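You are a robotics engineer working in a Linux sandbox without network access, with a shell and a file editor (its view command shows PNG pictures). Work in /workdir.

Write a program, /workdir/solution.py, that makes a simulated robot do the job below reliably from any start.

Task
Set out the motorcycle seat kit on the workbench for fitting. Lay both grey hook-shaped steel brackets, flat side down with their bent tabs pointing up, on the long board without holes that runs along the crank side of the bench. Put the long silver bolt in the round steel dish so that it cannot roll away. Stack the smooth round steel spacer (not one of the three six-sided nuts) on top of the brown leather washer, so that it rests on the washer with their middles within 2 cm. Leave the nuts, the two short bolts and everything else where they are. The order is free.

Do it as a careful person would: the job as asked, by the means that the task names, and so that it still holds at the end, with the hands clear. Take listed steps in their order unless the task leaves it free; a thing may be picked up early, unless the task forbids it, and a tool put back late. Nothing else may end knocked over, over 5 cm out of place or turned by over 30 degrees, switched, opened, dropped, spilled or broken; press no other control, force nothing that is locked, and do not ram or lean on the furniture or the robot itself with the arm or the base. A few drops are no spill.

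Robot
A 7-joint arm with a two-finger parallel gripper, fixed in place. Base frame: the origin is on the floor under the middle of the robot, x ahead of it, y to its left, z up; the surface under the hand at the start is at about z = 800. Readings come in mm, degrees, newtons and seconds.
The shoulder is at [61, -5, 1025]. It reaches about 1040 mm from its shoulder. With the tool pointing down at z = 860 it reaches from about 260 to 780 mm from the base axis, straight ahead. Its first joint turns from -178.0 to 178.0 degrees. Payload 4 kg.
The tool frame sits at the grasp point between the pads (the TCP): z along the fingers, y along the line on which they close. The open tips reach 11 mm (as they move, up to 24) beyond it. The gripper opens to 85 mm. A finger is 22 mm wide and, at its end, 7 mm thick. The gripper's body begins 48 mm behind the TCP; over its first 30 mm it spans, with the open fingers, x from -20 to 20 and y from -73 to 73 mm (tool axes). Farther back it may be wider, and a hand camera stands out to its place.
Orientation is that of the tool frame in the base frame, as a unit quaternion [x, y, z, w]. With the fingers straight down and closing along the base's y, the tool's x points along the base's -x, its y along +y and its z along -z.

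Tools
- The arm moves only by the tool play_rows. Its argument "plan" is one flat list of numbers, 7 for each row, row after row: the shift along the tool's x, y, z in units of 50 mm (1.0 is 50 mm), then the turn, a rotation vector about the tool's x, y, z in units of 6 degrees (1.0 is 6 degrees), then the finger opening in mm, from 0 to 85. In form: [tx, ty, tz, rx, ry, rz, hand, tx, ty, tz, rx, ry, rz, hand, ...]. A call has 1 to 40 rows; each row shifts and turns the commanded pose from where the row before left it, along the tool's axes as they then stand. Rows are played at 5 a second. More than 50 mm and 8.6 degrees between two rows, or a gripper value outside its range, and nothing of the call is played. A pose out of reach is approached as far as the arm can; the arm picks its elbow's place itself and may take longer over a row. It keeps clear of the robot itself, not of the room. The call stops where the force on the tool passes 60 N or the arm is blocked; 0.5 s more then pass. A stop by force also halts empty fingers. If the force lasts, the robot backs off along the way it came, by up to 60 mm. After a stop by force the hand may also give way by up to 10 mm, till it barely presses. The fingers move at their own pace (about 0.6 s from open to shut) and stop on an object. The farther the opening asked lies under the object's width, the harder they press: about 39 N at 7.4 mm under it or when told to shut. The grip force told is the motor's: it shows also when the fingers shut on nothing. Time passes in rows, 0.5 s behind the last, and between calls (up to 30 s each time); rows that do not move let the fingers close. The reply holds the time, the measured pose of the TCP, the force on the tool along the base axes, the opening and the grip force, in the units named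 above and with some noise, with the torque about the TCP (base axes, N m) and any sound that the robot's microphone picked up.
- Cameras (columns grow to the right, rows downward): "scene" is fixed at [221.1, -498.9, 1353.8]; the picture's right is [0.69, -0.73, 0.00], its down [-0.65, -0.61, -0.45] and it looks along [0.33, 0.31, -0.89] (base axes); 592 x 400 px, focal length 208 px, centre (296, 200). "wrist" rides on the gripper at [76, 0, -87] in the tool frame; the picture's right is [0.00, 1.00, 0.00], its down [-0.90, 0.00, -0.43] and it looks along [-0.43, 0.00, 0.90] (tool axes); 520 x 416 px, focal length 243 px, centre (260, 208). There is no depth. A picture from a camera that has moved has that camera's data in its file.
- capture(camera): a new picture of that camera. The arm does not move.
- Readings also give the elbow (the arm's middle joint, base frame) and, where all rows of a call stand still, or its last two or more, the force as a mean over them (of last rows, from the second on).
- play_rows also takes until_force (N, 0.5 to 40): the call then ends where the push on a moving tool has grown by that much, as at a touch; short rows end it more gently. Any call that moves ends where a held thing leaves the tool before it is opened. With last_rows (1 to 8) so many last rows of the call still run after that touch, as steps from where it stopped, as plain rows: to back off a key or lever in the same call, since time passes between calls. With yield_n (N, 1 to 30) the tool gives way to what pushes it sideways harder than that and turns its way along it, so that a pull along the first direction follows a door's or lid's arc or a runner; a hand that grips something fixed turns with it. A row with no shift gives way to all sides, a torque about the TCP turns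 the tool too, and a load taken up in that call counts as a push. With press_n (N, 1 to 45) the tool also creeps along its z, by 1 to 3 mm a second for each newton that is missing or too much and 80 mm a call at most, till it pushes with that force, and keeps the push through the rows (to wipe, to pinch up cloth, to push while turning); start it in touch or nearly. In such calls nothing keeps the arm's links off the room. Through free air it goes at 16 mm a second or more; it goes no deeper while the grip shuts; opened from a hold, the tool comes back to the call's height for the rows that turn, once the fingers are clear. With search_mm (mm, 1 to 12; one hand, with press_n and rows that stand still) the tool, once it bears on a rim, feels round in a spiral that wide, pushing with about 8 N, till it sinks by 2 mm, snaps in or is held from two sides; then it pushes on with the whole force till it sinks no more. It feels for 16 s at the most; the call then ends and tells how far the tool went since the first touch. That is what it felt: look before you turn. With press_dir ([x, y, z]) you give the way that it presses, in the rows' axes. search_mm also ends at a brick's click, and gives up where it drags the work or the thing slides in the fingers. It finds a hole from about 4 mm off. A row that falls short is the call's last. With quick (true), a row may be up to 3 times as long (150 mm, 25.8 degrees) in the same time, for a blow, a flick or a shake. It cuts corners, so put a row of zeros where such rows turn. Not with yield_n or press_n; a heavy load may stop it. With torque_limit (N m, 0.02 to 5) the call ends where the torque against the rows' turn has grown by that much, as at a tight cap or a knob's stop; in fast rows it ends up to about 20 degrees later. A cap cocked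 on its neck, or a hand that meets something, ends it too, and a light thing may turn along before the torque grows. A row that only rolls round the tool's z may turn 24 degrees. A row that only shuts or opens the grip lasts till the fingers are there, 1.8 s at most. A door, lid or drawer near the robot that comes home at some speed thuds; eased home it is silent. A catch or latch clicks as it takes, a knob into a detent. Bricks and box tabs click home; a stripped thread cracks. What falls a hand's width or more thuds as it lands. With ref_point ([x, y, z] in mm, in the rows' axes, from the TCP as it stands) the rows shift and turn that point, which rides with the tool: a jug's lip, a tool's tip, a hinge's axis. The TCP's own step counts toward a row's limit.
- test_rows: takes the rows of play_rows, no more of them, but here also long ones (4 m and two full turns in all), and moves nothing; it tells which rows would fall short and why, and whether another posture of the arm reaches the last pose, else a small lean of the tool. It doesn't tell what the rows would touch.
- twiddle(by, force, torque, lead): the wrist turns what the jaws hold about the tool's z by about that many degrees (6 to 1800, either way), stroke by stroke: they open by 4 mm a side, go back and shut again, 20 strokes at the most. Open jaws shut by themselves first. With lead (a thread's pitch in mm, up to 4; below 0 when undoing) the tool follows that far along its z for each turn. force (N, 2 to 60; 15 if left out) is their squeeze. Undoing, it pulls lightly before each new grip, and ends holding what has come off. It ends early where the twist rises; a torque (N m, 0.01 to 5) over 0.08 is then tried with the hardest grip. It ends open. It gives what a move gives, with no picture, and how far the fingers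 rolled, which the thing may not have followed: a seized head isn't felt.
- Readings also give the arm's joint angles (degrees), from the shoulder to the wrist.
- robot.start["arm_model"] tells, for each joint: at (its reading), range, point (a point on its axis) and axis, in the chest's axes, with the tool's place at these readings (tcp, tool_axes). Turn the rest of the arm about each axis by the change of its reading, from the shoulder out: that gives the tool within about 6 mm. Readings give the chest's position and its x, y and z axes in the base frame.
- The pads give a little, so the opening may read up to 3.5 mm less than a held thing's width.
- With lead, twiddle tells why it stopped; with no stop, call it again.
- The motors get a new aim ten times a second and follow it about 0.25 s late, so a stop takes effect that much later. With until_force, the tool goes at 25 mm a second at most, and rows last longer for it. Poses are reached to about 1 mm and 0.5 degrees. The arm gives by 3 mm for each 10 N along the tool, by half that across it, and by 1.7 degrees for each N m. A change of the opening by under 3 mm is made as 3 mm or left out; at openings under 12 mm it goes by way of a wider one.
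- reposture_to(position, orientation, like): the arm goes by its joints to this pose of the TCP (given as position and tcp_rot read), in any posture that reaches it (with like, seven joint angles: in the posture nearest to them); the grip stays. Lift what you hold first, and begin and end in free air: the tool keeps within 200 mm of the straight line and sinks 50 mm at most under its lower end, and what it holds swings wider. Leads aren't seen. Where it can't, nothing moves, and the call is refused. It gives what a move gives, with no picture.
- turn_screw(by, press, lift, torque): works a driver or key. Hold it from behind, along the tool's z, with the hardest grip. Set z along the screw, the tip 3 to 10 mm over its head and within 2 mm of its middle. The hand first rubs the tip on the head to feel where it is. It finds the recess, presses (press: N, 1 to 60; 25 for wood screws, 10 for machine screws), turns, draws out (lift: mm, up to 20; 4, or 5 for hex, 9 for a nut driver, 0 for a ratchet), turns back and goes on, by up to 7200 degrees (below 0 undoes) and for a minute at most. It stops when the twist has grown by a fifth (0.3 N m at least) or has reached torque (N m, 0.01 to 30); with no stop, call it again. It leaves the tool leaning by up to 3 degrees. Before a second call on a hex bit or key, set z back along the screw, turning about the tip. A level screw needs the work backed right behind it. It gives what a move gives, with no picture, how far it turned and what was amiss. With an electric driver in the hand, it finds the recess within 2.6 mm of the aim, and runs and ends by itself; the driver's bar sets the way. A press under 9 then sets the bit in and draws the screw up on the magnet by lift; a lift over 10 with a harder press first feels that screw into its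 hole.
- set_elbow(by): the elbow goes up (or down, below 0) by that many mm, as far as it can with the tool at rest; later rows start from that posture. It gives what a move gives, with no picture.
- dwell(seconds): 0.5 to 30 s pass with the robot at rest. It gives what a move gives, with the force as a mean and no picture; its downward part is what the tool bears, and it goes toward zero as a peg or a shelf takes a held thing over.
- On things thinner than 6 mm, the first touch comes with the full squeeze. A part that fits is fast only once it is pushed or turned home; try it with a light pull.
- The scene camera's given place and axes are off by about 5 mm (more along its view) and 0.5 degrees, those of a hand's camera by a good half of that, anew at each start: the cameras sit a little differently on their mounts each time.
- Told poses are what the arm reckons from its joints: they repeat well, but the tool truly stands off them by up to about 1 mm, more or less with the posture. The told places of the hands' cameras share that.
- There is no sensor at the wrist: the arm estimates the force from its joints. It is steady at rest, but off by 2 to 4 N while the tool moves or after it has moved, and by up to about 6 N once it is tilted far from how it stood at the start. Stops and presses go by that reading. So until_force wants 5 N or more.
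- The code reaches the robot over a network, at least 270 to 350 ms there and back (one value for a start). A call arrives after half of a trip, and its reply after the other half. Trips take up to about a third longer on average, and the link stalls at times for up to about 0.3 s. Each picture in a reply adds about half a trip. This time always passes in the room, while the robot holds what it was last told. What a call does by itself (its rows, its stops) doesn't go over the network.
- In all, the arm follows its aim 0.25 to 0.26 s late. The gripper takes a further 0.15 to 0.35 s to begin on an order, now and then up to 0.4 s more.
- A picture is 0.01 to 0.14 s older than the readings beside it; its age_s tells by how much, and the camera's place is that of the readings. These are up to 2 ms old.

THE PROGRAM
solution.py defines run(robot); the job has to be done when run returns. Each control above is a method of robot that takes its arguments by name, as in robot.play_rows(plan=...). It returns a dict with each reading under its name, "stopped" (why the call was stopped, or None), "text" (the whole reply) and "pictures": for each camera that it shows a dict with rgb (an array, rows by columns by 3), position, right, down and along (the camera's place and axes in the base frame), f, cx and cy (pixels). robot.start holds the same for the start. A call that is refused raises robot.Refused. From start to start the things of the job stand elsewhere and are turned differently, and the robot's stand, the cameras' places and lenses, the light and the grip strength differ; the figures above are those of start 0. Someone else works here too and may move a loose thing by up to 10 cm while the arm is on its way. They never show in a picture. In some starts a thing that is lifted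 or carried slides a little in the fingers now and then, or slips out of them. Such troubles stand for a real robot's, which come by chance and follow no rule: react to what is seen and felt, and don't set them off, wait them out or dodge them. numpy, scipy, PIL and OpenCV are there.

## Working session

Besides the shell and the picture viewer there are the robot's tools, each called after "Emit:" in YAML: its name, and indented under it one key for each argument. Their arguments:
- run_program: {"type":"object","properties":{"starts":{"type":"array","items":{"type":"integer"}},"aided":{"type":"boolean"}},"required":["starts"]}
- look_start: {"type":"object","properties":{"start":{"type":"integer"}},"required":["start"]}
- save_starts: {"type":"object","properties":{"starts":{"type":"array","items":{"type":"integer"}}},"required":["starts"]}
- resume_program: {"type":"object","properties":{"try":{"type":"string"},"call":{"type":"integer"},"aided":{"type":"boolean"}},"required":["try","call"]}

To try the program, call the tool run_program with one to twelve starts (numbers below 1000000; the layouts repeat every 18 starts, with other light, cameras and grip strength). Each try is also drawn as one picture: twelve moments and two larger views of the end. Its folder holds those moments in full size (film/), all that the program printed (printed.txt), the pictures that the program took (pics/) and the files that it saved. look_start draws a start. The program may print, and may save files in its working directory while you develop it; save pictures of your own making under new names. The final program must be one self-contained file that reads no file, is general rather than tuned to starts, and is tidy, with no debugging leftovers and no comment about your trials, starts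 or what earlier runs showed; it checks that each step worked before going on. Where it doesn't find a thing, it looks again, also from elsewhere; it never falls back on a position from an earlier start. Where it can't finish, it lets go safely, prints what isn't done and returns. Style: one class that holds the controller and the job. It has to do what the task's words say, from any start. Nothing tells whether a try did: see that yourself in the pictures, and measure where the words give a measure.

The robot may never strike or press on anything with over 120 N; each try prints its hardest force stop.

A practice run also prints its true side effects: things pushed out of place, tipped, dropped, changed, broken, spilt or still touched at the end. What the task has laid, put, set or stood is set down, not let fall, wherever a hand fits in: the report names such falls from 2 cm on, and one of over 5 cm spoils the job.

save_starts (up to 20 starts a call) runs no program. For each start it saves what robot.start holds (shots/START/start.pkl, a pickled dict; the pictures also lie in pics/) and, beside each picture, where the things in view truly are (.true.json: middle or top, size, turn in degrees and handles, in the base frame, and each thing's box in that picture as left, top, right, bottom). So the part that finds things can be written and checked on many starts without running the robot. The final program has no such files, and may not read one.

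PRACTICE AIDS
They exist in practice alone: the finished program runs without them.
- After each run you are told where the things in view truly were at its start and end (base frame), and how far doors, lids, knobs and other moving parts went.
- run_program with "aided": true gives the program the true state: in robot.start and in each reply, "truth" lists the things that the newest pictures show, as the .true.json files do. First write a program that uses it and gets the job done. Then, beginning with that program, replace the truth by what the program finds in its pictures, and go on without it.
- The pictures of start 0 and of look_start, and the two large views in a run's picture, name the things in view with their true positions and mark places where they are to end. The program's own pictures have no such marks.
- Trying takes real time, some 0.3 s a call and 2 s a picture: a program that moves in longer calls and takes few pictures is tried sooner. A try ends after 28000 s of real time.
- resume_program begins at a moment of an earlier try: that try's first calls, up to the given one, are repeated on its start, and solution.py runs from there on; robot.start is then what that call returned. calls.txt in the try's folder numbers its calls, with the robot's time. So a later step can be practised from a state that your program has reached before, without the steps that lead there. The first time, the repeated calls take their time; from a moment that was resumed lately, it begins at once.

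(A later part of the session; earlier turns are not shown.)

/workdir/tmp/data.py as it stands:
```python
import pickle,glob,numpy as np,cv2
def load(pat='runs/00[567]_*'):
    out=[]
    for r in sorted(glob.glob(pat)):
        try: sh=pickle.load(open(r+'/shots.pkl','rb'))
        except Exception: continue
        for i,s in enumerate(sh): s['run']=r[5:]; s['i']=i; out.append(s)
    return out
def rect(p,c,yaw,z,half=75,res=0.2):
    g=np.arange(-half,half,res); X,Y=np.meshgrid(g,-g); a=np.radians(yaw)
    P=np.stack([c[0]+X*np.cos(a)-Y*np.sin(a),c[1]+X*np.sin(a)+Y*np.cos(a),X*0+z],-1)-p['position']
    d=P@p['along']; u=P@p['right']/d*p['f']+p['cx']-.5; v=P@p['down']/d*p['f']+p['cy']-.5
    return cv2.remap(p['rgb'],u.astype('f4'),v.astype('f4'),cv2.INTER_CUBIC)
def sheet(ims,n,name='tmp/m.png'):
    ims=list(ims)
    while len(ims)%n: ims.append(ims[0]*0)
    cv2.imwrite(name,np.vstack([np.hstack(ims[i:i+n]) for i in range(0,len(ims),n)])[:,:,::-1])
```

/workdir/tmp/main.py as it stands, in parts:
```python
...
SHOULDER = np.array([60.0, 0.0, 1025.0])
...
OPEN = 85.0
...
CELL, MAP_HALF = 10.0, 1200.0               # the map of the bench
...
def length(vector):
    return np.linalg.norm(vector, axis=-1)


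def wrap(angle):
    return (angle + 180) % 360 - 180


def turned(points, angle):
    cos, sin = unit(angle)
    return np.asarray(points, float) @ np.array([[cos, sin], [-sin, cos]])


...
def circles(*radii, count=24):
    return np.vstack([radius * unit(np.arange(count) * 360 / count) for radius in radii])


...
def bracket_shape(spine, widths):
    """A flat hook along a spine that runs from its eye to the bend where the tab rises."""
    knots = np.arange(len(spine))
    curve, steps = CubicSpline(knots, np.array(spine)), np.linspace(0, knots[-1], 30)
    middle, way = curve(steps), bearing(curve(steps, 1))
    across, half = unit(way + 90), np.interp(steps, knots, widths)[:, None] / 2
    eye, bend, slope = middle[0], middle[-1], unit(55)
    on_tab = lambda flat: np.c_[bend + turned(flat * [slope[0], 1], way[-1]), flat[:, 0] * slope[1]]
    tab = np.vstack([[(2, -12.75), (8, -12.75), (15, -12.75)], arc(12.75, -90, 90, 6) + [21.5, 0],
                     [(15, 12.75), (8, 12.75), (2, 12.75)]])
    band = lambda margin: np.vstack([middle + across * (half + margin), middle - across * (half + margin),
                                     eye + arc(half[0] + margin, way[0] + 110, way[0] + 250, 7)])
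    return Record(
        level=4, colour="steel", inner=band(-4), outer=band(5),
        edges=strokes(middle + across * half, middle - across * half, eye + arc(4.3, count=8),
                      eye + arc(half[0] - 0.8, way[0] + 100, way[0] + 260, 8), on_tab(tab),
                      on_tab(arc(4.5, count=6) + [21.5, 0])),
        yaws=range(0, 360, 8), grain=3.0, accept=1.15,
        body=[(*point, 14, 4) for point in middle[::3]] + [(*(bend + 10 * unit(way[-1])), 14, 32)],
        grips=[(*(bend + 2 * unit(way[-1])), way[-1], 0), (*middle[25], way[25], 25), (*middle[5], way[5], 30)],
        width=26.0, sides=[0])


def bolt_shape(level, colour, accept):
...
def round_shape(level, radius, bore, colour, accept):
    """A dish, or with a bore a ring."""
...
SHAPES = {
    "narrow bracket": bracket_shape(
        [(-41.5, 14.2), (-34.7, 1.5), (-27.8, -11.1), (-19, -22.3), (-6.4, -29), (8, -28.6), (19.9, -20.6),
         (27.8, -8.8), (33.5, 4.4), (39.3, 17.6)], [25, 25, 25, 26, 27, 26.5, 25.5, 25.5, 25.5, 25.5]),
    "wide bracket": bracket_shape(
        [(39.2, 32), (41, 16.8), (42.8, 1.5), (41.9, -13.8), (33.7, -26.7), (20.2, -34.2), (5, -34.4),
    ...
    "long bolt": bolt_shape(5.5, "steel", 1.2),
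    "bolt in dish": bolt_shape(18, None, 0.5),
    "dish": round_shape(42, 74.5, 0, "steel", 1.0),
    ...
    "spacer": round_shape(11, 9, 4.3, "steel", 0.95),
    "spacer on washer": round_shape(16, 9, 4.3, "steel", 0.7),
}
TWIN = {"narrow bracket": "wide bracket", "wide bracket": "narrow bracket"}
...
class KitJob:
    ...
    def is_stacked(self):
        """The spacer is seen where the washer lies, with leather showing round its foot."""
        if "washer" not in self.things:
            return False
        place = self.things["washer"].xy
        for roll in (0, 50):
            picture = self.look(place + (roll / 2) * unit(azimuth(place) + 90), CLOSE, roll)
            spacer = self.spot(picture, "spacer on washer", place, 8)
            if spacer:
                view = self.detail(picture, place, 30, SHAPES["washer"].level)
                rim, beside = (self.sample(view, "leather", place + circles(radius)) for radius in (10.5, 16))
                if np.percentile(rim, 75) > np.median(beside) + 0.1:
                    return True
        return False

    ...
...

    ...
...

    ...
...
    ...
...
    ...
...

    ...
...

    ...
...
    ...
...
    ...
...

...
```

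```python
        promise = lambda lead: lead.grade - 0.25 * visits(lead) if visits(lead) < 3 else 0
        for _ in range(LOOKS):
            for picture in self.pictures[scanned:]:
                leads += self.sightings(picture, name)
            scanned = len(self.pictures)
            sure = [lead for lead in leads if lead.sure]
            if sure:
                self.things[name] = max(sure, key=lambda lead: lead.grade)
                return True
            lead = max(leads, key=promise, default=None)
            if lead and promise(lead) >= bar:
                count = visits(lead)
                self.look(lead.xy + 35 * min(count, 1) * unit(140 * count), height, (0, 50, -50)[count])
                visited.append(lead.xy)
                leads = [other for other in leads if length(other.xy - lead.xy) >= 25]
            elif any(self.explore(level, hint, self.pictures[first:]) for level in (SCAN, CLOSE)) or bar > 0.3:
                bar = max(0.85 * bar, 0.25)
            else:
                break
        self.forget(name, hint)
        return False

    def forget(self, name, hint=None):
        """Drops what is known of a thing; the next search for it begins at the hint, or where it was."""
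        thing = self.things.pop(name, None)
        if hint is None:
            hint = thing.xy if thing else self.lost[name][1]
        self.lost[name] = (len(self.pictures), hint)

    def kit_middle(self):
        return np.mean([thing.xy for thing in self.things.values()] or [self.home], 0)

    def explore(self, height, hint, pictures):
        """Looks at a part of the bench near the hint that these pictures don't yet show from this height."""
        wood = self.wood_map()
        disc = lambda size: cv2.getStructuringElement(cv2.MORPH_ELLIPSE, (size, size))
        bench = cv2.morphologyEx((wood > 0).astype(np.uint8), cv2.MORPH_OPEN, disc(9))
        bench = (cv2.morphologyEx(bench, cv2.MORPH_CLOSE, disc(19)) > 0) | (length(self.cells - self.home) < 60)
        radius = length(self.cells - SHOULDER[:2])
        unseen = (ndimage.binary_dilation(bench, iterations=3) | (wood == 0)) & (radius > 230) & (radius < 950)
        stands = bench & (radius > 280) & (radius < 880)
        for picture in pictures:
            if picture.height < height + 60:
                near = length(self.cells - picture.aim)
                unseen &= ~(ndimage.binary_erosion(picture.shown, iterations=2) & (near < 0.8 * height))
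                stands &= near > 0.4 * height
        gain = ndimage.gaussian_filter(unseen.astype(float), 0.25 * height / CELL) * stands
        worth = np.where(gain > 0.3, gain * np.exp(-length(self.cells - hint) / height), 0)
        if not worth.any():
            return False
        self.look(self.cells.reshape(-1, 2)[worth.argmax()], height)
        return True

    def wood_map(self):
        """For each cell: above 0 for bare wood, below 0 for anything else, 0 where no picture shows it."""
        return np.sign(sum(picture.wood for picture in self.pictures))

    def find_board(self):
        """The plain board is the one strip of unbroken wood of its width with none on either side of it."""
        if self.board is not None:
            return True
        wood = self.wood_map().astype(np.float32)
        across = abs(np.arange(-19, 20)) * CELL - BOARD_WIDTH / 2
        inside, flanks = across < -10, (across > 10) & (across < 55)
        profile = inside / inside.sum() - flanks / flanks.sum()
        middle = (len(wood) / 2, len(wood) / 2)
        best = (0, 0, None)
        for angle in np.arange(0, 180, 1.5):
            upright = cv2.warpAffine(wood, cv2.getRotationMatrix2D(middle, angle, 1), wood.shape)
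            score = cv2.sepFilter2D(upright, -1, np.full(45, 1 / 45), profile)
            row, column = np.unravel_index(score.argmax(), score.shape)
            if score[row, column] > best[0]:
                best = (score[row, column], angle, turned(self.cells[row, column], angle))
        score, angle, point = best
        if score > 1.3:
            strip = abs((self.cells - point) @ unit(angle + 90)) <= BOARD_WIDTH / 2
            bare = ndimage.median_filter(wood, 5) > 0
            self.board = CELL * (ndimage.distance_transform_edt(strip & bare) - 0.5)
        return self.board is not None

    @staticmethod
    def cell_of(xy):
        return tuple(np.round((xy[::-1] + MAP_HALF) / CELL).astype(int))

    # ---- Seeing ----

    def look(self, aim, height, roll=0):
        """Takes a picture from straight over a point, or from as near to that as the arm reaches."""
        way, radius = azimuth(aim), length(aim - SHOULDER[:2])
        upright = 10 if height < 250 else 20
        for lean, turn, back in ((upright, roll, 0), (20, roll / 2, 0), (25, 0, 0), (25, 0, 0.15), (25, 0, 0.3),
                                 (30, 0, 0.4), (35, 0, 0.6), (35, 0, 0.8)):
            eye = np.r_[SHOULDER[:2] + max(radius - back * height, 310) * unit(way), BENCH_Z + height]
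            pose = np.r_[eye - tool_axes(way + turn, lean, 0) @ CAMERA, way + turn, lean, 0]
            if self.stretch(pose) < STRETCH[1]:
                break
        if not self.move(pose, OPEN):
            self.straighten()
            self.move(pose)
        return self.capture(aim)

    def capture(self, aim=None):
        """A new wrist picture. One that is aimed at a point also serves the map and later searches."""
        picture = self.prepared(self.robot.capture(camera="wrist")["pictures"]["wrist"], aim)
        if aim is not None:
            self.pictures.append(picture)
        return picture

    def prepared(self, shot, aim):
        mask = np.zeros(shot["rgb"].shape[:2], np.uint8)
        mask[2:-2, 2:-2] = 1
        cv2.fillPoly(mask, [np.array(FINGER_OPEN if self.opening == OPEN else FINGER_SHUT)], 0)
        picture = Record(
            rgb=np.asarray(shot["rgb"], np.float32), mask=mask & mask[:, ::-1], eye=np.array(shot["position"], float),
            axes=np.array([shot["right"], shot["down"], shot["along"]], float).T, focus=shot["f"],
            centre=np.array([shot["cx"], shot["cy"]]) - 0.5, height=shot["position"][2] - BENCH_Z, aim=aim,
            matches={})
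        view = self.top_view(picture, np.zeros(2), MAP_HALF, 0, CELL)
        red, green, blue = view.rgb.transpose(2, 0, 1)
        warmth = red - blue
        is_wood = (warmth > 0.45 * (view.rgb.mean(-1) + 8)) & (abs(green - blue - 0.6 * warmth) < 0.3 * warmth)
        picture.shown, picture.wood = view.shown, np.where(is_wood, 1.01, -1) * view.shown
        return picture

    @staticmethod
    def camera(picture, mount):
        """Where the camera truly stood, and its axes."""
        return (picture.eye + picture.axes @ mount[:3],
                picture.axes @ Rotation.from_rotvec(mount[3:], degrees=True).as_matrix())

    def top_view(self, picture, middle, half, level, grain):
        """Redraws a square of a level plane as seen from straight above, at `grain` mm a pixel."""
        eye, axes = self.camera(picture, self.mount)
        steps, drop = np.arange(-half, half, grain), eye[2] - BENCH_Z - level
        x, y = np.meshgrid(steps + middle[0] - eye[0], steps + middle[1] - eye[1])
        rays = np.stack([x, y, np.full_like(x, -drop)], -1) @ axes
        pixels = (rays[..., :2] / np.maximum(rays[..., 2:], 1) * picture.focus + picture.centre).astype(np.float32)
        coarseness = grain * picture.focus / drop
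        rgb = cv2.GaussianBlur(picture.rgb, (0, 0), 0.4 * coarseness) if coarseness > 1.3 else picture.rgb
        return Record(
            rgb=cv2.remap(rgb, pixels, None, cv2.INTER_LINEAR, borderMode=cv2.BORDER_REPLICATE),
            shown=(cv2.remap(picture.mask, pixels, None, cv2.INTER_NEAREST) > 0) & (np.hypot(x, y) < 1.2 * drop),
            corner=middle - half, grain=grain, blur=max(1, 1 / coarseness), nadir=eye[:2], drop=drop)

    @staticmethod
    def described(view):
        """Adds layers that change little with the light: edge direction as a doubled angle, and colours."""
        smooth = lambda layer, sigma: cv2.GaussianBlur(layer, (0, 0), sigma * view.blur)
        red, green, blue = smooth(view.rgb, 0.56).transpose(2, 0, 1)
        grey = (red + green + blue) / 3 + 8
        yellow, ruddy, view.light = (red - blue) / grey, (red - 2 * green + blue) / grey, np.log(grey)
        down, right = np.gradient([smooth(layer, 0.4) * view.blur for layer in (view.light, yellow, 2.5 * ruddy)],
                                  axis=(1, 2))
        weight = view.shown / ((right ** 2 + down ** 2).sum(0) + 0.07 ** 2)
        view.cos, view.sin = (down ** 2 - right ** 2).sum(0) * weight, -2 * (right * down).sum(0) * weight
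        view.steel = (np.clip(1.3 - abs(yellow) / 0.4, 0, 1) - 0.5) * view.shown
        view.leather = 2.5 * np.clip(np.minimum(ruddy, yellow - 0.35), -0.2, 0.4) * view.shown
        view.hue = (green - blue) / np.maximum(red - blue, 5)
        view.clutter = np.clip(np.maximum(2 * view.steel, view.leather), 0, 1)
        return view

    def detail(self, picture, middle, half, level):
        return self.described(self.top_view(picture, middle, half, level, 0.7 * (picture.height - level) / picture.focus))

    @staticmethod
    def sample(view, layer, points):
        at = (points - view.corner) / view.grain
        return ndimage.map_coordinates(np.asarray(getattr(view, layer), np.float32), at.T[::-1], order=1)

    @staticmethod
    def pattern(shape, yaw, outline):
        """(layer, points, weights) whose weighted sum over a view scores a shape with this outline."""
        doubled = unit(2 * bearing(outline[:, 1] - outline[:, 0])) / len(outline)
        terms = [("cos", outline.mean(1), doubled[:, 0]), ("sin", outline.mean(1), doubled[:, 1])]
        if shape.colour:
            for points, sign in ((shape.inner, 1), (shape.outer, -1)):
                terms.append((shape.colour, turned(points, yaw), np.full(len(points), sign / len(points))))
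        return terms

    def score(self, view, shape, xy, yaw):
        """How well the shape fits here, with its raised parts drawn where the camera would see them."""
        spread = view.drop / (view.drop - shape.edges[..., 2:])
        outline = (turned(shape.edges[..., :2], yaw) + xy - view.nadir) * spread + view.nadir - xy
        return sum(self.sample(view, layer, xy + points) @ weights
                   for layer, points, weights in self.pattern(shape, yaw, outline))

    def ring_score(self, view, shape, xy):
        """Tells smooth rings from nuts, screws and holes: two round edges with an even face between."""
        at = lambda layer, radius: self.sample(view, layer, xy + circles(radius))
        doubled = unit(2 * bearing(circles(1)) + 180)
        edge = min(np.mean(at("cos", radius) * doubled[:, 0] + at("sin", radius) * doubled[:, 1])
                   for radius in (shape.bore, shape.radius))
        face, beside = (shape.bore + shape.radius) / 2, shape.radius + 3
        light = at("light", face)
        uneven = (np.median(abs(at("light", shape.bore + 1.6) - at("light", shape.radius - 1.6)))
                  + np.mean(abs(light - np.roll(light, 2))))
        contrast = np.percentile(at(shape.colour, face) - at(shape.colour, beside), 25)
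        if shape.colour == "steel":
            dark_bore = np.clip(np.median(light) - np.median(at("light", 2.2)), -1, 1)
            return edge - 1.5 * uneven + 0.4 * contrast + 0.3 * dark_bore
        too_dark = max(0, np.median(at("light", beside) - light) - 0.5)
        too_red = max(0, 0.27 - np.median(at("hue", face)))
        return edge - 1.5 * uneven + 2.5 * np.clip(contrast, -0.3, 0.3) - too_dark - 3 * too_red

    def matches(self, picture, name, middle, half):
        """The best fits of a shape within a square. A grade of 1 or more is a convincing one."""
        shape = SHAPES[name]
        size, is_ring = length(shape.outer).max(), getattr(shape, "bore", 0) > 0
        grain = max(shape.grain, 0.7 * picture.height / picture.focus)
        view = self.described(self.top_view(picture, middle, half + size, shape.level, grain))
        reach, scores = int(size / grain) + 3, []
        for yaw in shape.yaws:
            kernels = {}
            for layer, points, weights in self.pattern(shape, yaw, turned(shape.edges[..., :2], yaw)):
                kernel = kernels.setdefault(layer, np.zeros((2 * reach + 1, 2 * reach + 1), np.float32))
                np.add.at(kernel, tuple(np.round(points / grain).astype(int).T[::-1] + reach), weights)
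            scores.append(sum(cv2.filter2D(getattr(view, layer).astype(np.float32), -1, kernel,
                                           borderType=cv2.BORDER_CONSTANT) for layer, kernel in kernels.items()))
        best = np.max(scores, 0)
        peaks = np.argwhere((best == ndimage.maximum_filter(best, reach)) & (best > 0.2))
        found = []
        for row, column in sorted(peaks, key=lambda peak: -best[tuple(peak)])[:12 if is_ring else 3]:
            yaw = shape.yaws[np.argmax([score[row, column] for score in scores])]
            guess = np.r_[view.corner + grain * np.array([column, row]), yaw]
            fine = self.detail(picture, guess[:2], size + 25, shape.level)
            fit = minimize(lambda p: -self.score(fine, shape, p[:2], p[2]), guess, method="Nelder-Mead", options=dict(
                initial_simplex=guess + np.vstack([np.zeros(3), np.diag([1, 1, 2])]), xatol=0.1, fatol=0.002))
            xy, yaw = fit.x[:2], fit.x[2]
            shown = self.sample(fine, "shown", xy + turned(shape.outer, yaw)).mean()
            score = self.ring_score(fine, shape, xy) if is_ring else -fit.fun / max(shown, 0.7)
            found.append(Record(xy=xy, yaw=yaw, grade=score / shape.accept, shown=shown, picture=picture))
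        return found

    def sightings(self, picture, name):
        """Where an aimed picture may show a thing. Only a good, whole, close view from above is a sure one."""
        for each in {name, TWIN.get(name, name)} - set(picture.matches):
            picture.matches[each] = self.matches(picture, each, picture.eye[:2], picture.height)
        close = picture.height < CLOSE + SHAPES[name].level + 25
        found = []
        for match in picture.matches[name]:
            rivals = picture.matches.get(TWIN.get(name), [])
            if not any(rival.grade > match.grade and length(rival.xy - match.xy) < 40 for rival in rivals):
                match.sure = (close and match.grade >= 1 and match.shown > 0.9
                              and length(match.xy - picture.aim) < 0.4 * picture.height)
                found.append(match)
        return found

    def spot(self, picture, name, place, within, grade=1.0):
        """The best sighting of a thing near a place, if it is good enough."""
        near = [match for match in self.matches(picture, name, place, within + 5)
                if match.grade >= grade and length(match.xy - place) <= within]
        return max(near, key=lambda match: match.grade, default=None)

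    def calibrate(self):
        """Finds how the camera sits on its mount, such that all pictures agree on the grain of the bench."""
        low = [picture for picture in self.pictures if picture.height < SCAN + 30][-16:]
        ties = [(a, b, *self.tie_points(a, b)) for a, b in combinations(low, 2) if length(a.eye - b.eye) < 300]

        def on_bench(picture, points, mount):
            eye, axes = self.camera(picture, mount)
            rays = (np.c_[points, np.full(len(points), BENCH_Z)] - picture.eye) @ picture.axes @ axes.T
            return eye[:2] + rays[:, :2] * (BENCH_Z - eye[2]) / rays[:, 2:]

        def misfit(mount):
            gaps = [(on_bench(a, in_a, mount) - on_bench(b, in_b, mount)).ravel() for a, b, in_a, in_b in ties]
            return np.concatenate(gaps + [mount / [4, 4, 4, 0.4, 0.4, 0.4]])

        mount = np.zeros(6)
        for scale in (4, 0.7):
            mount = least_squares(misfit, mount, loss="cauchy", f_scale=scale).x
        if length(mount[:3]) < 15 and length(mount[3:]) < 2:
            self.mount = mount

    def tie_points(self, a, b):
        """Points of the wood that two pictures both show, placed as each of them tells."""
        middle = (a.eye + b.eye) / 2
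        height = middle[2] - BENCH_Z
        views = [self.top_view(picture, middle[:2], height, 0, height / a.focus) for picture in (a, b)]
        textures, usable = [], True
        for view in views:
            light = np.log(view.rgb.mean(-1) + 8)
            relief = cv2.GaussianBlur(light, (0, 0), 1) - cv2.GaussianBlur(light, (0, 0), 5)
            textures.append((128 + 120 * np.tanh(5 * relief)).astype(np.uint8))
            red, green, blue = cv2.GaussianBlur(view.rgb, (0, 0), 4).transpose(2, 0, 1)
            usable = usable & view.shown & (red - blue > 0.5 * green)
        usable = cv2.erode(usable.astype(np.uint8), np.ones((15, 15)))
        in_a = cv2.goodFeaturesToTrack(textures[0], 150, 0.03, 10, mask=usable, blockSize=7)
        if in_a is None:
            return np.zeros((0, 2)), np.zeros((0, 2))
        in_b, there, _ = cv2.calcOpticalFlowPyrLK(*textures, in_a, None, winSize=(21, 21), maxLevel=2)
        again, back, _ = cv2.calcOpticalFlowPyrLK(*textures[::-1], in_b, None, winSize=(21, 21), maxLevel=2)
        good = ((there & back) > 0) & (length(again - in_a) < 0.4)
        return [views[0].corner + views[0].grain * points[good] for points in (in_a, in_b)]

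    # ---- Moving ----

    def measured_pose(self):
        heading, pitch, roll = Rotation.from_quat(self.state["tcp_rot"]).as_euler("ZYX", degrees=True)
        return np.r_[self.state["position"], heading, -pitch, wrap(roll - 180)]

    def straighten(self):
        """Rises and takes the posture with the elbow up and the camera on the far side of the hand."""
        self.move(raised(self.pose, max(BENCH_Z + 200 - self.pose[2], 0)))
        way = azimuth(self.pose)
        radius = np.clip(length(self.pose[:2] - SHOULDER[:2]), 380, 520)
        for height in (360, 300, 250):
            pose = np.r_[SHOULDER[:2] + radius * unit(way), BENCH_Z + height, way, 20, 0]
            try:
                self.state = self.robot.reposture_to(
                    position=pose[:3].tolist(), like=[float(way), 20, 0, 60, 0, 70, 0],
                    orientation=Rotation.from_matrix(tool_axes(*pose[3:])).as_quat().tolist())
            except self.robot.Refused:
                continue
            self.pose = self.measured_pose() if self.state["stopped"] else pose
            return

    def set_fingers(self, opening):
        return self.move(self.pose, opening)

    def move(self, goal, opening=None, step=45, **guard):
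        self.opening = self.opening if opening is None else opening
        return self.follow(self.route(goal, step), **guard)

    def route(self, goal, step):
        """Poses that lead to the goal in a sweep round the shoulder, the wrist never rolling through its stop."""
        start, end = (np.r_[azimuth(pose), length(pose[:2] - SHOULDER[:2]), pose[2], wrap(pose[3] - azimuth(pose)),
                            pose[4:]] for pose in (self.pose, goal))
        change = end - start
        travel = length([np.radians(change[0]) * max(start[1], end[1]), change[1], change[2]])
        turn = length([change[0] + change[3], change[4], change[5]])
        count = int(np.ceil(max(travel / step, turn / 7.5, 1)))
        way, radius, z, roll, lean, side = np.linspace(start, end, count + 1)[1:].T
        return np.c_[SHOULDER[:2] + radius[:, None] * unit(way), z, way + roll, lean, side]

    def follow(self, path, **guard):
        """Plays a path of poses and tells whether the hand got to its end."""
        rows = []
        for before, after in zip([self.pose, *path], path):
            axes = tool_axes(*before[3:])
            turn = Rotation.from_matrix(axes.T @ tool_axes(*after[3:])).as_rotvec(degrees=True)
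            rows.append(np.r_[(after[:3] - before[:3]) @ axes / 50, turn / 6, self.opening])
        for first in range(0, len(rows), 40):
            self.state = self.robot.play_rows(plan=np.ravel(rows[first:first + 40]).tolist(), **guard)
            if self.state["stopped"]:
                break
        self.pose, measured = path[-1].copy(), self.measured_pose()
        stopped = self.state["stopped"] or ""
        if not stopped and length(measured[:3] - self.pose[:3]) < 5:
            return True
        if guard and stopped and "measured" not in stopped:
            self.pose[2] = measured[2]
        else:
            self.pose = measured
        return False


def run(robot):
    KitJob(robot).run()
```

```text
New file created successfully at /workdir/tmp/main.py
```

```bash
cd /workdir; cat > tmp/ev2.py <<'E'
import sys,time,pickle; sys.path.insert(0,'/workdir/tmp')
from data import load
from main import *
from multiprocessing import Pool
cv2.setNumThreads(1)
TN={'narrow bracket':'left seat bracket','wide bracket':'right seat bracket','long bolt':'long bolt','bolt in dish':'long bolt','dish':'steel parts dish','washer':'leather washer','spacer':'steel spacer','spacer on washer':'steel spacer'}
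S=load(sys.argv[2] if len(sys.argv)>2 else 'runs/00[567]_*')
J=KitJob(Record(start=dict(position=[500,0,1000],tcp_rot=[0,1,0,0])))
def pic(s):
    J.opening=OPEN if s['width']>75 else 0
    return J.prepared(s['pic'],np.array(s['pic']['position'][:2]))
def cls(s):
    h=s['pic']['position'][2]-800; return 'high' if h>400 else 'mid' if h>250 else 'near'
def one(a):
    i,n=a; s=S[i]; tr=s['truth'].get(TN[n]); res=[]
    if tr is None: return []
    c=np.array(tr['centre'][:2]); p=pic(s); yaw=tr['yaw']+(-90 if 'bolt' in n else 0)
    v=J.top_view(p,c,100,SHAPES[n].level,2.); vis=J.sample(v,'shown',turned(SHAPES[n].outer,yaw)+c).mean() if any(q['name']==TN[n] for q in s['seen']) else 0
    plain=abs(tr['foot_top_z'][0]-800)<3.5; hit=False
    if n=='washer' and s['truth']['steel spacer']['foot_top_z'][0]>803: plain=False
    for m in J.sightings(p,n):
        ok=length(m.xy-c)<10 and (len(SHAPES[n].yaws)==1 or abs(wrap((m.yaw-yaw)*(2 if 'bolt' in n else 1)))<20); hit|=ok
        if not plain and length(m.xy-c)<60: continue
        tw=[r.grade for r in p.matches.get(TWIN.get(n),[]) if length(r.xy-m.xy)<40]
        res.append(dict(i=i,cls=cls(s),ok=ok,g=m.grade,sure=m.sure,vis=vis,err=m.xy-c,dyaw=wrap(2*(m.yaw-yaw))/2,tw=max(tw,default=0),shown=m.shown,nad=length(m.xy-p.aim)/p.height))
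    if not hit and vis>.9 and plain: res.append(dict(i=i,cls=cls(s),ok=True,g=0,sure=False,vis=vis,err=np.zeros(2),dyaw=0,tw=0,shown=vis,nad=length(c-p.aim)/p.height))
    return res
if __name__=='__main__':
  for n in sys.argv[1].split(','):
    idx=[i for i,s in enumerate(S) if not s['tag'].startswith(('held','over ','hover','start','dest')) and (s['tag'] in('overview','scan','final') or TN[n][-7:] in s['tag'] or n in('washer','spacer'))]
    t0=time.time()
    with Pool(2) as P: R=sum(P.map(one,[(i,n) for i in idx]),[])
    print(n,'%.2f s/pic'%((time.time()-t0)*2/len(idx)))
    for c in('high','mid','near','nadir'):
        sel=(lambda r:r['cls']=='near' and r['nad']<.4 and r['shown']>.9) if c=='nadir' else (lambda r:r['cls']==c)
        tp=[r for r in R if sel(r) and r['ok'] and r['vis']>.9 and r['nad']<.9]; fp=[r for r in R if sel(r) and not r['ok']]
        if not tp: continue
        f=lambda r:'%.2f(%d)'%(r['g'],r['i']); tp.sort(key=lambda r:r['g']); fp.sort(key=lambda r:-r['g'])
        print(' ',c,len(tp),'true',*[f(r) for r in tp[:4]],'med',f(tp[len(tp)//2]),'false',*[f(r) for r in fp[:4]],'err',np.abs([r['err'] for r in tp]).max().round(1),np.percentile(np.abs([r['dyaw'] for r in tp]),[50,100]).round(1) if len(SHAPES[n].yaws)>1 else '','twin margin %.2f'%min(r['g']-r['tw'] for r in tp) if n in TWIN else '')
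E
OMP_NUM_THREADS=1 timeout 570 python3 tmp/ev2.py "narrow bracket,wide bracket,long bolt,dish,washer,spacer"
```

```text
narrow bracket 1.21 s/pic
  high 32 true 1.27(544) 1.27(204) 1.27(508) 1.33(280) med 1.46(2) false 1.26(279) 0.97(2) 0.89(394) 0.88(206) err 8.8 [1.3 2.7] twin margin 0.15
  mid 33 true 1.23(547) 1.26(320) 1.31(284) 1.38(207) med 1.49(75) false 1.25(110) 0.98(40) 0.93(547) 0.91(362) err 7.4 [1.2 2.7] twin margin 0.15
  near 33 true 1.12(327) 1.18(291) 1.34(519) 1.35(215) med 1.49(483) false 0.80(479) 0.79(175) 0.78(56) 0.77(528) err 6.4 [1.  2.7] twin margin 0.11
  nadir 33 true 1.12(327) 1.18(291) 1.34(519) 1.35(215) med 1.49(483) false 0.80(479) 0.79(175) 0.76(82) 0.76(219) err 6.4 [1.  2.7] twin margin 0.11
wide bracket 1.24 s/pic
  high 37 true 1.28(205) 1.28(509) 1.29(393) 1.36(71) med 1.53(1) false 0.78(37) 0.75(279) 0.74(106) 0.73(243) err 6.4 [1.3 3.8] twin margin 0.07
  mid 34 true 1.39(286) 1.46(208) 1.46(285) 1.47(360) med 1.58(207) false 0.95(474) 0.94(170) 0.87(74) 0.83(547) err 5.9 [0.9 4. ] twin margin 0.16
  near 35 true 1.38(296) 1.40(87) 1.46(52) 1.49(448) med 1.55(340) false 0.82(228) 0.81(224) 0.79(184) 0.79(484) err 5.4 [0.9 2.9] twin margin 0.16
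  nadir 34 true 1.38(296) 1.40(87) 1.46(52) 1.49(448) med 1.55(340) false 0.76(82) 0.70(260) 0.69(488) 0.68(528) err 5.4 [0.9 2.9] twin margin 0.16
long bolt 1.22 s/pic
  high 32 true 0.00(71) 0.00(164) 0.00(244) 0.00(280) med 1.14(107) false 1.58(430) 1.56(145) 1.42(38) 1.40(355) err 7.9 [0.7 2.1] 
  mid 36 true 1.13(249) 1.14(6) 1.17(319) 1.20(322) med 1.36(397) false 1.18(249) 1.16(41) 1.10(112) 1.08(397) err 6.3 [0.6 2. ] 
  near 31 true 1.20(323) 1.22(211) 1.23(515) 1.23(529) med 1.38(493) false 1.00(22) 0.97(529) 0.94(493) 0.91(229) err 6.6 [0.6 1.6] 
  nadir 31 true 1.20(323) 1.22(211) 1.23(515) 1.23(529) med 1.38(493) false 0.68(78) 0.65(341) 0.61(265) 0.60(529) err 6.6 [0.6 1.6] 
dish 0.13 s/pic
  high 10 true 1.63(468) 1.64(203) 1.64(507) 1.64(2) med 1.70(70) false 1.37(427) 1.34(142) 1.33(355) 1.29(106) err 6.7  
  mid 16 true 1.60(104) 1.72(250) 1.77(286) 1.78(550) med 1.81(322) false 1.03(104) 0.94(284) 0.85(39) 0.85(398) err 6.7  
  near 10 true 1.28(12) 1.43(174) 1.44(478) 1.63(81) med 1.72(254) false 0.78(153) 0.77(366) 0.74(438) 0.73(402) err 4.3  
  nadir 10 true 1.28(12) 1.43(174) 1.44(478) 1.63(81) med 1.72(254) false err 4.3  
washer 0.22 s/pic
  high 25 true 0.49(280) 0.51(107) 0.66(315) 0.70(143) med 1.10(71) false 1.20(543) 1.10(394) 1.09(355) 1.09(544) err 9.4  
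  mid 30 true 0.96(148) 0.97(433) 1.12(207) 1.12(511) med 1.41(471) false 1.17(577) 1.10(550) 1.06(149) 1.04(434) err 5.9  
  near 32 true 1.30(324) 1.32(323) 1.37(288) 1.40(327) med 1.52(10) false 1.00(554) 0.87(153) 0.87(438) 0.72(270) err 5.9  
  nadir 20 true 1.30(324) 1.32(323) 1.37(288) 1.43(212) med 1.50(79) false 0.26(98) 0.20(367) 0.16(524) 0.16(9) err 5.3  
spacer 0.20 s/pic
  high 34 true 0.41(71) 0.46(2) 0.78(428) 0.81(143) med 1.31(507) false 1.07(1) 0.89(38) 0.88(543) 0.86(142) err 7.4  
  mid 36 true 0.35(359) 0.51(360) 0.72(77) 0.91(148) med 1.45(42) false 0.86(541) 0.81(541) 0.80(241) 0.78(207) err 7.5  
  near 57 true 0.65(81) 0.93(372) 0.94(97) 1.14(366) med 1.54(270) false 0.72(516) 0.71(212) 0.71(240) 0.71(540) err 7.6  
  nadir 31 true 1.39(365) 1.41(383) 1.42(11) 1.43(45) med 1.58(271) false 0.72(516) 0.71(212) 0.71(240) 0.71(540) err 5.6  
```

```bash
cd /workdir; cat > tmp/ev3.py <<'E'
import sys; sys.argv=sys.argv[:1]; sys.path.insert(0,'/workdir/tmp')
from ev2 import *
RN={v:k for k,v in TN.items() if k not in('bolt in dish','spacer on washer')}
at=lambda s,n:np.array(s['truth'][n]['centre'][:2])
out={}
for i,s in enumerate(S):
    t=s['tag']; T=s['truth']
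    def g(key,n,xy,w):
        p=pic(s); m=J.spot(p,n,xy,w,0); out.setdefault(key,[]).append((round(m.grade,2) if m else 0,i,round(m.shown,2) if m else 0)); return p,m
    if t.startswith('hover'): g(t,RN[t[6:]],at(s,t[6:]),12)
    if t.startswith('dest ') : g(t,RN[t[5:]],at(s,t[5:]),12)
    if t=='steel parts dish': g('empty dish','bolt in dish',at(s,t),30)
    if t=='long bolt' and T[t]['foot_top_z'][0]>806: g('bolt in dish','bolt in dish',at(s,'steel parts dish'),30)
    if t in('steel spacer','leather washer'):
        w=at(s,'leather washer') if 'leather washer' in T else None
        key='stacked' if 'steel spacer' in T and T['steel spacer']['foot_top_z'][0]>803 else 'bare washer' if t=='leather washer' else 'bare spacer'
        if key=='bare spacer': w=at(s,t)
        p,m=g(key,'spacer on washer',w,10)
        if m:
            xy=m.xy+w-at(s,'steel spacer') if key=='stacked' else m.xy
            v=J.detail(p,xy,30,5); rim,beside=(J.sample(v,'leather',xy+circles(r)) for r in(10.5,16))
            out.setdefault(key+' rim',[]).append((round(np.percentile(rim,75)-np.median(beside),2),i,0))
for k,v in out.items(): print(k,len(v),*['%.2f(%d,%.1f)'%x for x in sorted(v)[:5]],'...',*['%.2f(%d)'%x[:2] for x in sorted(v)[-3:]])
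E
OMP_NUM_THREADS=1 timeout 570 python3 tmp/ev3.py
```

```text
bare washer 16 0.00(10,0.0) 0.00(212,0.0) 0.00(288,0.0) 0.00(324,0.0) 0.00(516,1.0) ... 0.31(552) 0.33(151) 0.35(115)
bare spacer 31 1.80(383,1.0) 1.82(365,1.0) 1.86(11,1.0) 1.88(63,1.0) 1.90(45,1.0) ... 2.21(253) 2.22(325) 2.24(347)
bare spacer rim 31 0.10(325,0.0) 0.13(116,0.0) 0.14(347,0.0) 0.15(134,0.0) 0.16(28,0.0) ... 0.38(437) 0.40(152) 0.49(98)
empty dish 16 0.00(12,0.0) 0.00(174,0.0) 0.00(214,0.0) 0.00(290,0.0) 0.00(326,0.0) ... 0.88(438) 0.89(366) 0.91(153)
hover left seat bracket 17 0.00(440,0.0) 0.00(520,0.0) 0.00(556,0.0) 0.75(292,1.0) 0.78(444,0.4) ... 1.47(14) 1.53(48) 1.53(176)
hover right seat bracket 20 0.66(561,0.2) 0.75(373,0.4) 0.81(449,0.4) 0.91(489,0.3) 1.25(297,0.7) ... 1.53(185) 1.56(525) 1.58(485)
hover long bolt 15 0.00(58,0.0) 0.00(266,0.0) 0.00(378,0.0) 0.00(414,0.0) 0.00(454,0.0) ... 1.49(190) 1.54(494) 1.60(23)
bolt in dish 15 1.24(133,1.0) 1.41(382,1.0) 1.42(458,1.0) 1.44(418,1.0) 1.46(570,1.0) ... 1.59(194) 1.59(270) 1.61(498)
hover steel spacer 15 0.00(64,0.0) 0.00(272,0.0) 0.00(348,0.0) 0.00(384,0.0) 0.00(572,0.0) ... 0.73(308) 1.12(420) 1.51(135)
stacked 15 1.81(276,1.0) 1.90(33,1.0) 1.91(352,1.0) 2.12(388,1.0) 2.13(68,1.0) ... 2.27(424) 2.28(200) 2.28(504)
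stacked rim 15 0.33(68,0.0) 0.36(312,0.0) 0.38(240,0.0) 0.40(103,0.0) 0.41(200,0.0) ... 0.53(388) 0.57(576) 0.60(139)
bare washer rim 12 0.37(516,0.0) 0.40(44,0.0) 0.45(364,0.0) 0.47(476,0.0) 0.49(172,0.0) ... 0.57(436) 0.58(79) 0.62(552)
dest steel parts dish 13 1.10(496,0.6) 1.12(192,0.6) 1.40(304,0.6) 1.46(95,0.8) 1.46(131,0.7) ... 1.77(380) 1.79(232) 1.80(532)
dest leather washer 13 1.29(350,1.0) 1.41(238,1.0) 1.41(538,1.0) 1.45(386,1.0) 1.50(310,1.0) ... 1.57(422) 1.58(462) 1.61(274)
```

```bash
cd /workdir; cat > tmp/ev4.py <<'E'
import sys; sys.argv=sys.argv[:1]; sys.path.insert(0,'/workdir/tmp')
from ev2 import *
from data import sheet
at=lambda s,n:np.array(s['truth'][n]['centre'][:2])
out={}; ims={'stacked':[],'bare':[]}
for i,s in enumerate(S):
    t=s['tag']; T=s['truth']
    if t=='steel spacer':
        key='stacked' if T['steel spacer']['foot_top_z'][0]>803 else 'bare'
        w=at(s,'leather washer' if key=='stacked' else t); p=pic(s); m=J.spot(p,'spacer on washer',w,10,0)
        xy=m.xy+w-at(s,t); v=J.detail(p,xy,24,5)
        a=lambda l,r:J.sample(v,l,xy+circles(r))
        rim=a('leather',10.5); 
        out.setdefault(key,[]).append([np.percentile(rim,75)-np.median(a('leather',16)),np.percentile(rim,50)-np.percentile(a('leather',16),50),np.percentile(rim-a('leather',15),75),np.percentile(rim,75),np.percentile(np.where(a('steel',10.5)<-.3,a('hue',16)-a('hue',10.5),0),75),np.percentile(np.where(a('steel',10.5)<-.3,np.median(a('hue',16))-a('hue',10.5),0),60)])
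        ims[key].append(cv2.resize(v.rgb.clip(0,255).astype('u1'),(150,150),interpolation=cv2.INTER_CUBIC))
for k,v in out.items(): print(k,np.percentile(v,[0,10,50,90,100],axis=0).round(2).T.tolist())
sheet(ims['stacked'][:15]+ims['bare'][::2][:15],10)
E
OMP_NUM_THREADS=1 timeout 570 python3 tmp/ev4.py
```

```text
bare [[0.1, 0.15, 0.23, 0.37, 0.5], [0.06, 0.08, 0.13, 0.26, 0.28], [0.09, 0.14, 0.21, 0.34, 0.38], [-0.17, -0.13, 0.08, 0.22, 0.55], [0.02, 0.03, 0.05, 0.17, 0.21], [0.01, 0.02, 0.04, 0.07, 0.11]]
stacked [[0.33, 0.37, 0.43, 0.56, 0.62], [0.29, 0.31, 0.38, 0.48, 0.52], [0.3, 0.38, 0.46, 0.58, 0.6], [0.35, 0.39, 0.51, 0.6, 0.72], [0.07, 0.12, 0.14, 0.17, 0.21], [0.07, 0.1, 0.12, 0.14, 0.17]]
```

View /workdir/tmp/m.png

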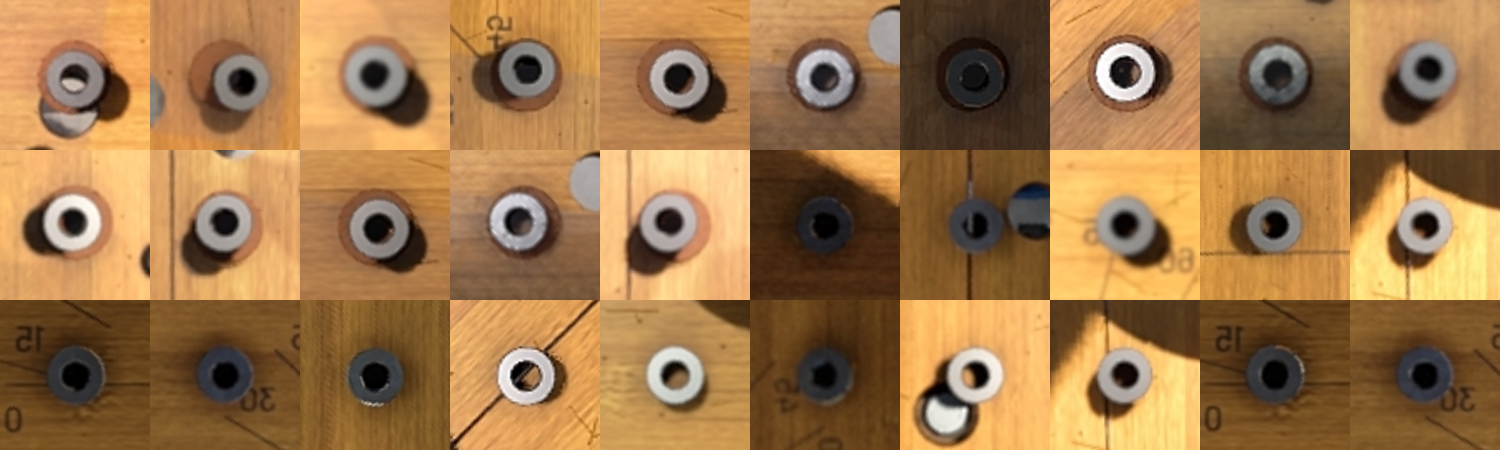

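```bash
cd /workdir; python3 - <<'E'
p='tmp/main.py'; s=open(p).read()
def rep(a,b):
    global s
    assert s.count(a)==1,(a,s.count(a)); s=s.replace(a,b)
rep("np.percentile(rim, 75) > np.median(beside) + 0.1","np.percentile(rim, 60) > np.median(beside) + 0.2")
rep("bolt_shape(18, None, 0.5)","bolt_shape(18, None, 0.54)")
rep('round_shape(16, 9, 4.3, "steel", 0.7)','round_shape(16, 9, 4.3, "steel", 0.85)')
rep("accept=1.15","accept=1.1")
rep('''        wood = self.wood_map()
        disc = lambda size: cv2.getStructuringElement(cv2.MORPH_ELLIPSE, (size, size))
        bench = cv2.morphologyEx((wood > 0).astype(np.uint8), cv2.MORPH_OPEN, disc(9))
        bench = (cv2.morphologyEx(bench, cv2.MORPH_CLOSE, disc(19)) > 0) | (length(self.cells - self.home) < 60)
        radius = length(self.cells - SHOULDER[:2])
        unseen = (ndimage.binary_dilation(bench, iterations=3) | (wood == 0)) & (radius > 230) & (radius < 950)
        stands = bench & (radius > 280) & (radius < 880)
''','''        radius = length(self.cells - SHOULDER[:2])
        unseen = (self.bench_map(30) | (self.wood_map() == 0)) & (radius > 230) & (radius < 950)
        stands = self.bench_map(0) & (radius > 280) & (radius < 880)
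''')
rep('''    def find_board(self):''','''    def bench_map(self, margin):
        """The cells of the bench top, with its holes and what lies on it, and those within a margin of it."""
        disc = lambda size: cv2.getStructuringElement(cv2.MORPH_ELLIPSE, (size, size))
        bench = cv2.morphologyEx((self.wood_map() > 0).astype(np.uint8), cv2.MORPH_OPEN, disc(9))
        bench = (cv2.morphologyEx(bench, cv2.MORPH_CLOSE, disc(19)) > 0) | (length(self.cells - self.home) < 60)
        return CELL * ndimage.distance_transform_edt(~bench) <= margin

    def find_board(self):''')
rep('''            for picture in self.pictures[scanned:]:
                leads += self.sightings(picture, name)
''','''            bench = self.bench_map(90) & (length(self.cells - SHOULDER[:2]) < 980)
            for picture in self.pictures[scanned:]:
                leads += [lead for lead in self.sightings(picture, name) if bench[self.cell_of(lead.xy)]]
''')
rep('''        return tuple(np.round((xy[::-1] + MAP_HALF) / CELL).astype(int))''','''        return tuple(np.round(np.clip(xy[::-1] + MAP_HALF, 0, 2 * MAP_HALF - CELL) / CELL).astype(int))''')
open(p,'w').write(s)
E
cat > tmp/tail.py <<'E'


# ---- DEV TAIL ----
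import time as _t, pickle as _pk, traceback as _tb
_depth=[0]; _shots=[]
def _f(x):
    if isinstance(x,np.ndarray): return str(np.round(x,1).tolist()) if x.size<9 else 'arr%s'%(x.shape,)
    if isinstance(x,Record):
        if hasattr(x,'grade'): return '<%s y%.0f g%.2f s%.2f>'%(_f(x.xy),x.yaw,x.grade,x.shown)
        return 'pic%d'%getattr(x,'n',-1)
    if isinstance(x,(float,np.floating)): return '%.1f'%x
    if isinstance(x,(list,tuple)): return '('+','.join(_f(i) for i in x[:3])+')'
    return str(x)
def _log(*a): print(' '*_depth[0]+' '.join(map(str,a)),file=open('log.txt','a'))
def _wrap(name,enter=False,extra=None):
    fn=getattr(KitJob,name)
    def w(self,*a,**k):
        if name=='locate' and a[0] in self.things: return True
        if enter: _log('>',name,*map(_f,a),'t=%.0f'%self.state.get('time',0)); _depth[0]+=1
        try: r=fn(self,*a,**k)
        finally: _depth[0]-=enter
        if name!='follow' or not r or k or self.held: _log('<' if enter else '.',name,*map(_f,a if name!='follow' else [a[0][-1]]),'=',_f(r),extra(self,a,r) if extra else '')
        return r
    setattr(KitJob,name,w)
_prep=KitJob.prepared
def _prepared(self,shot,aim):
    p=_prep(self,shot,aim); p.n=len(_shots); _shots.append(dict(pic=shot,aim=aim,opening=self.opening,mount=self.mount.copy(),pose=self.pose.copy())); return p
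KitJob.prepared=_prepared
for _n in('set_out','pick','deliver','is_in_place','put_back'): _wrap(_n,True)
_wrap('locate',True,lambda s,a,r:_f(s.things.get(a[0])))
for _n in('look','spot','plan_grip','touch_down','straighten','goal_for','find_board'): _wrap(_n)
_wrap('calibrate',False,lambda s,a,r:_f(s.mount))
_wrap('follow',False,lambda s,a,r:'%s w%.1f f%.0f %s'%((s.state['stopped'] or '')[:50],s.state['width'],s.state['grip_force'],'' if r or s.state['stopped'] else str(s.state['position'])+str(s.state['joint angles'])))
def run(robot):
    j=KitJob(robot); t0=_t.process_time()
    try: j.run()
    except Exception: print(_tb.format_exc())
    finally:
        print('pics',len(_shots),'cpu %.0f'%(_t.process_time()-t0))
        _pk.dump(dict(shots=_shots,board=j.board,wood=j.wood_map()),open('dev.pkl','wb'))
E
cat > tmp/build.sh <<'E'
cd /workdir; cat tmp/main.py tmp/tail.py > solution.py; python3 -m py_compile solution.py && echo built
E
sh tmp/build.sh
```

```text
built
```

Emit:
run_program:
  starts: [5,9]

```text
start 5: the program ran to its end; ended at 265 s after 135 calls; force stops 0; side effects: none; picture: runs/008_start5/film.png
truly, at the start (base frame, mm): right seat bracket middle [400.0, -483.0, 816.0], turned -88.0 degrees; bench front strip top [896.0, -60.0, 800.0], turned 180.0 degrees; left seat bracket middle [637.0, -432.0, 816.0], turned 180.0 degrees; long bolt middle [636.0, -484.0, 806.0], turned -78.0 degrees; steel parts dish middle [400.0, -640.0, 821.0], turned 180.0 degrees; steel spacer middle [505.0, -528.0, 805.0], turned -94.0 degrees; leather washer middle [582.0, -575.0, 803.0], turned -59.0 degrees; right vice crank middle [318.0, -3.0, 739.0], turned to 0.0 degrees (shut -144.0, open 4680.0)
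truly, at the end (base frame, mm): right seat bracket middle [411.0, -93.0, 816.0], turned 15.0 degrees; bench front strip top [896.0, -60.0, 800.0], turned 180.0 degrees; left seat bracket middle [633.0, -90.0, 816.0], turned -76.0 degrees; long bolt middle [401.0, -640.0, 819.0], turned -152.0 degrees; steel parts dish middle [400.0, -640.0, 821.0], turned 180.0 degrees; steel spacer middle [586.0, -573.0, 810.0], turned -149.0 degrees; leather washer middle [584.0, -573.0, 803.0], turned -41.0 degrees; lock nut middle [637.0, -541.0, 805.0], turned -160.0 degrees; zip bag middle [631.0, -541.0, 801.0], its own corners [[699.0, -411.0, 802.0], [547.0, -421.0, 801.0], [563.0, -668.0, 801.0], [716.0, -658.0, 801.0]], 100% lying open; lock nut middle [657.0, -540.0, 805.0], turned -142.0 degrees; short bolt middle [669.0, -575.0, 806.0], turned -145.0 degrees; lock nut middle [681.0, -537.0, 805.0], turned -171.0 degrees; short bolt middle [689.0, -572.0, 806.0], turned -144.0 degrees; vice jaw middle [633.0, -326.0, 789.0], slid to 0.0 (shut -2.0, open 65.0); bench dog middle [549.0, -762.0, 796.0], turned -179.0 degrees; bench dog middle [727.0, -759.0, 796.0], turned 178.0 degrees
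truly, parts that move: right vice crank turns from -144 (shut) to 4680 (open) degrees: 0 at the start, 0 to 0 on the way, 0 at the end; vice jaw slides from -2 (shut) to 65 (open) mm: 0 at the start, 0 to 0 on the way, 0 at the end
The kit is set out.
pics 30 cpu 23

start 9: the program ran to its end; ended at 260 s after 118 calls; force stops 0; side effects: none; picture: runs/008_start9/film.png
truly, at the start (base frame, mm): right seat bracket middle [728.0, -104.0, 816.0], turned 69.0 degrees; bench front strip top [310.0, 346.0, 800.0], turned -90.0 degrees; left seat bracket middle [681.0, 87.0, 816.0], turned -90.0 degrees; long bolt middle [734.0, 86.0, 806.0], turned 12.0 degrees; steel parts dish middle [891.0, -126.0, 821.0], turned 6.0 degrees; steel spacer middle [828.0, -256.0, 805.0], turned 121.0 degrees; leather washer middle [887.0, 157.0, 803.0], turned 39.0 degrees; vice jaw middle [576.0, 83.0, 789.0], slid to 0.0 (shut -2.0, open 65.0); zip bag middle [786.0, 88.0, 800.0], its own corners [[650.0, 144.0, 800.0], [674.0, -7.0, 801.0], [918.0, 31.0, 801.0], [895.0, 182.0, 800.0]], 100% lying open; lock nut middle [789.0, 88.0, 805.0], turned -70.0 degrees; lock nut middle [788.0, 108.0, 805.0], turned -52.0 degrees; lock nut middle [785.0, 132.0, 805.0], turned -82.0 degrees; short bolt middle [822.0, 121.0, 806.0], turned -59.0 degrees; short bolt middle [819.0, 141.0, 806.0], turned -60.0 degrees
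truly, at the end (base frame, mm): right seat bracket middle [339.0, -173.0, 816.0], turned -1.0 degrees; bench front strip top [310.0, 346.0, 800.0], turned -90.0 degrees; left seat bracket middle [329.0, 75.0, 816.0], turned -50.0 degrees; long bolt middle [895.0, -125.0, 819.0], turned 82.0 degrees; steel parts dish middle [891.0, -126.0, 821.0], turned 6.0 degrees; steel spacer middle [887.0, 158.0, 810.0], turned 123.0 degrees; leather washer middle [887.0, 157.0, 803.0], turned 38.0 degrees; short bolt middle [823.0, 142.0, 806.0], turned -60.0 degrees; short bolt middle [825.0, 122.0, 806.0], turned -60.0 degrees; lock nut middle [788.0, 133.0, 805.0], turned -82.0 degrees; lock nut middle [791.0, 109.0, 805.0], turned -52.0 degrees; lock nut middle [792.0, 89.0, 805.0], turned -70.0 degrees; zip bag middle [789.0, 89.0, 801.0], its own corners [[653.0, 147.0, 801.0], [675.0, -5.0, 801.0], [920.0, 30.0, 801.0], [899.0, 181.0, 800.0]], 100% lying open; bench dog middle [1009.0, 177.0, 796.0], turned -92.0 degrees; bench dog middle [1011.0, -1.0, 796.0], turned -89.0 degrees; bench dog middle [1009.0, 379.0, 796.0], turned -90.0 degrees
truly, parts that move: vice jaw slides from -2 (shut) to 65 (open) mm: 0 at the start, 0 to 0 on the way, 0 at the end; left vice crank turns from -144 (shut) to 4680 (open) degrees: 0 at the start, 0 to 0 on the way, 0 at the end; right vice crank turns from -144 (shut) to 4680 (open) degrees: 0 at the start, 0 to 0 on the way, 0 at the end
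The kit is set out.
pics 32 cpu 38
```

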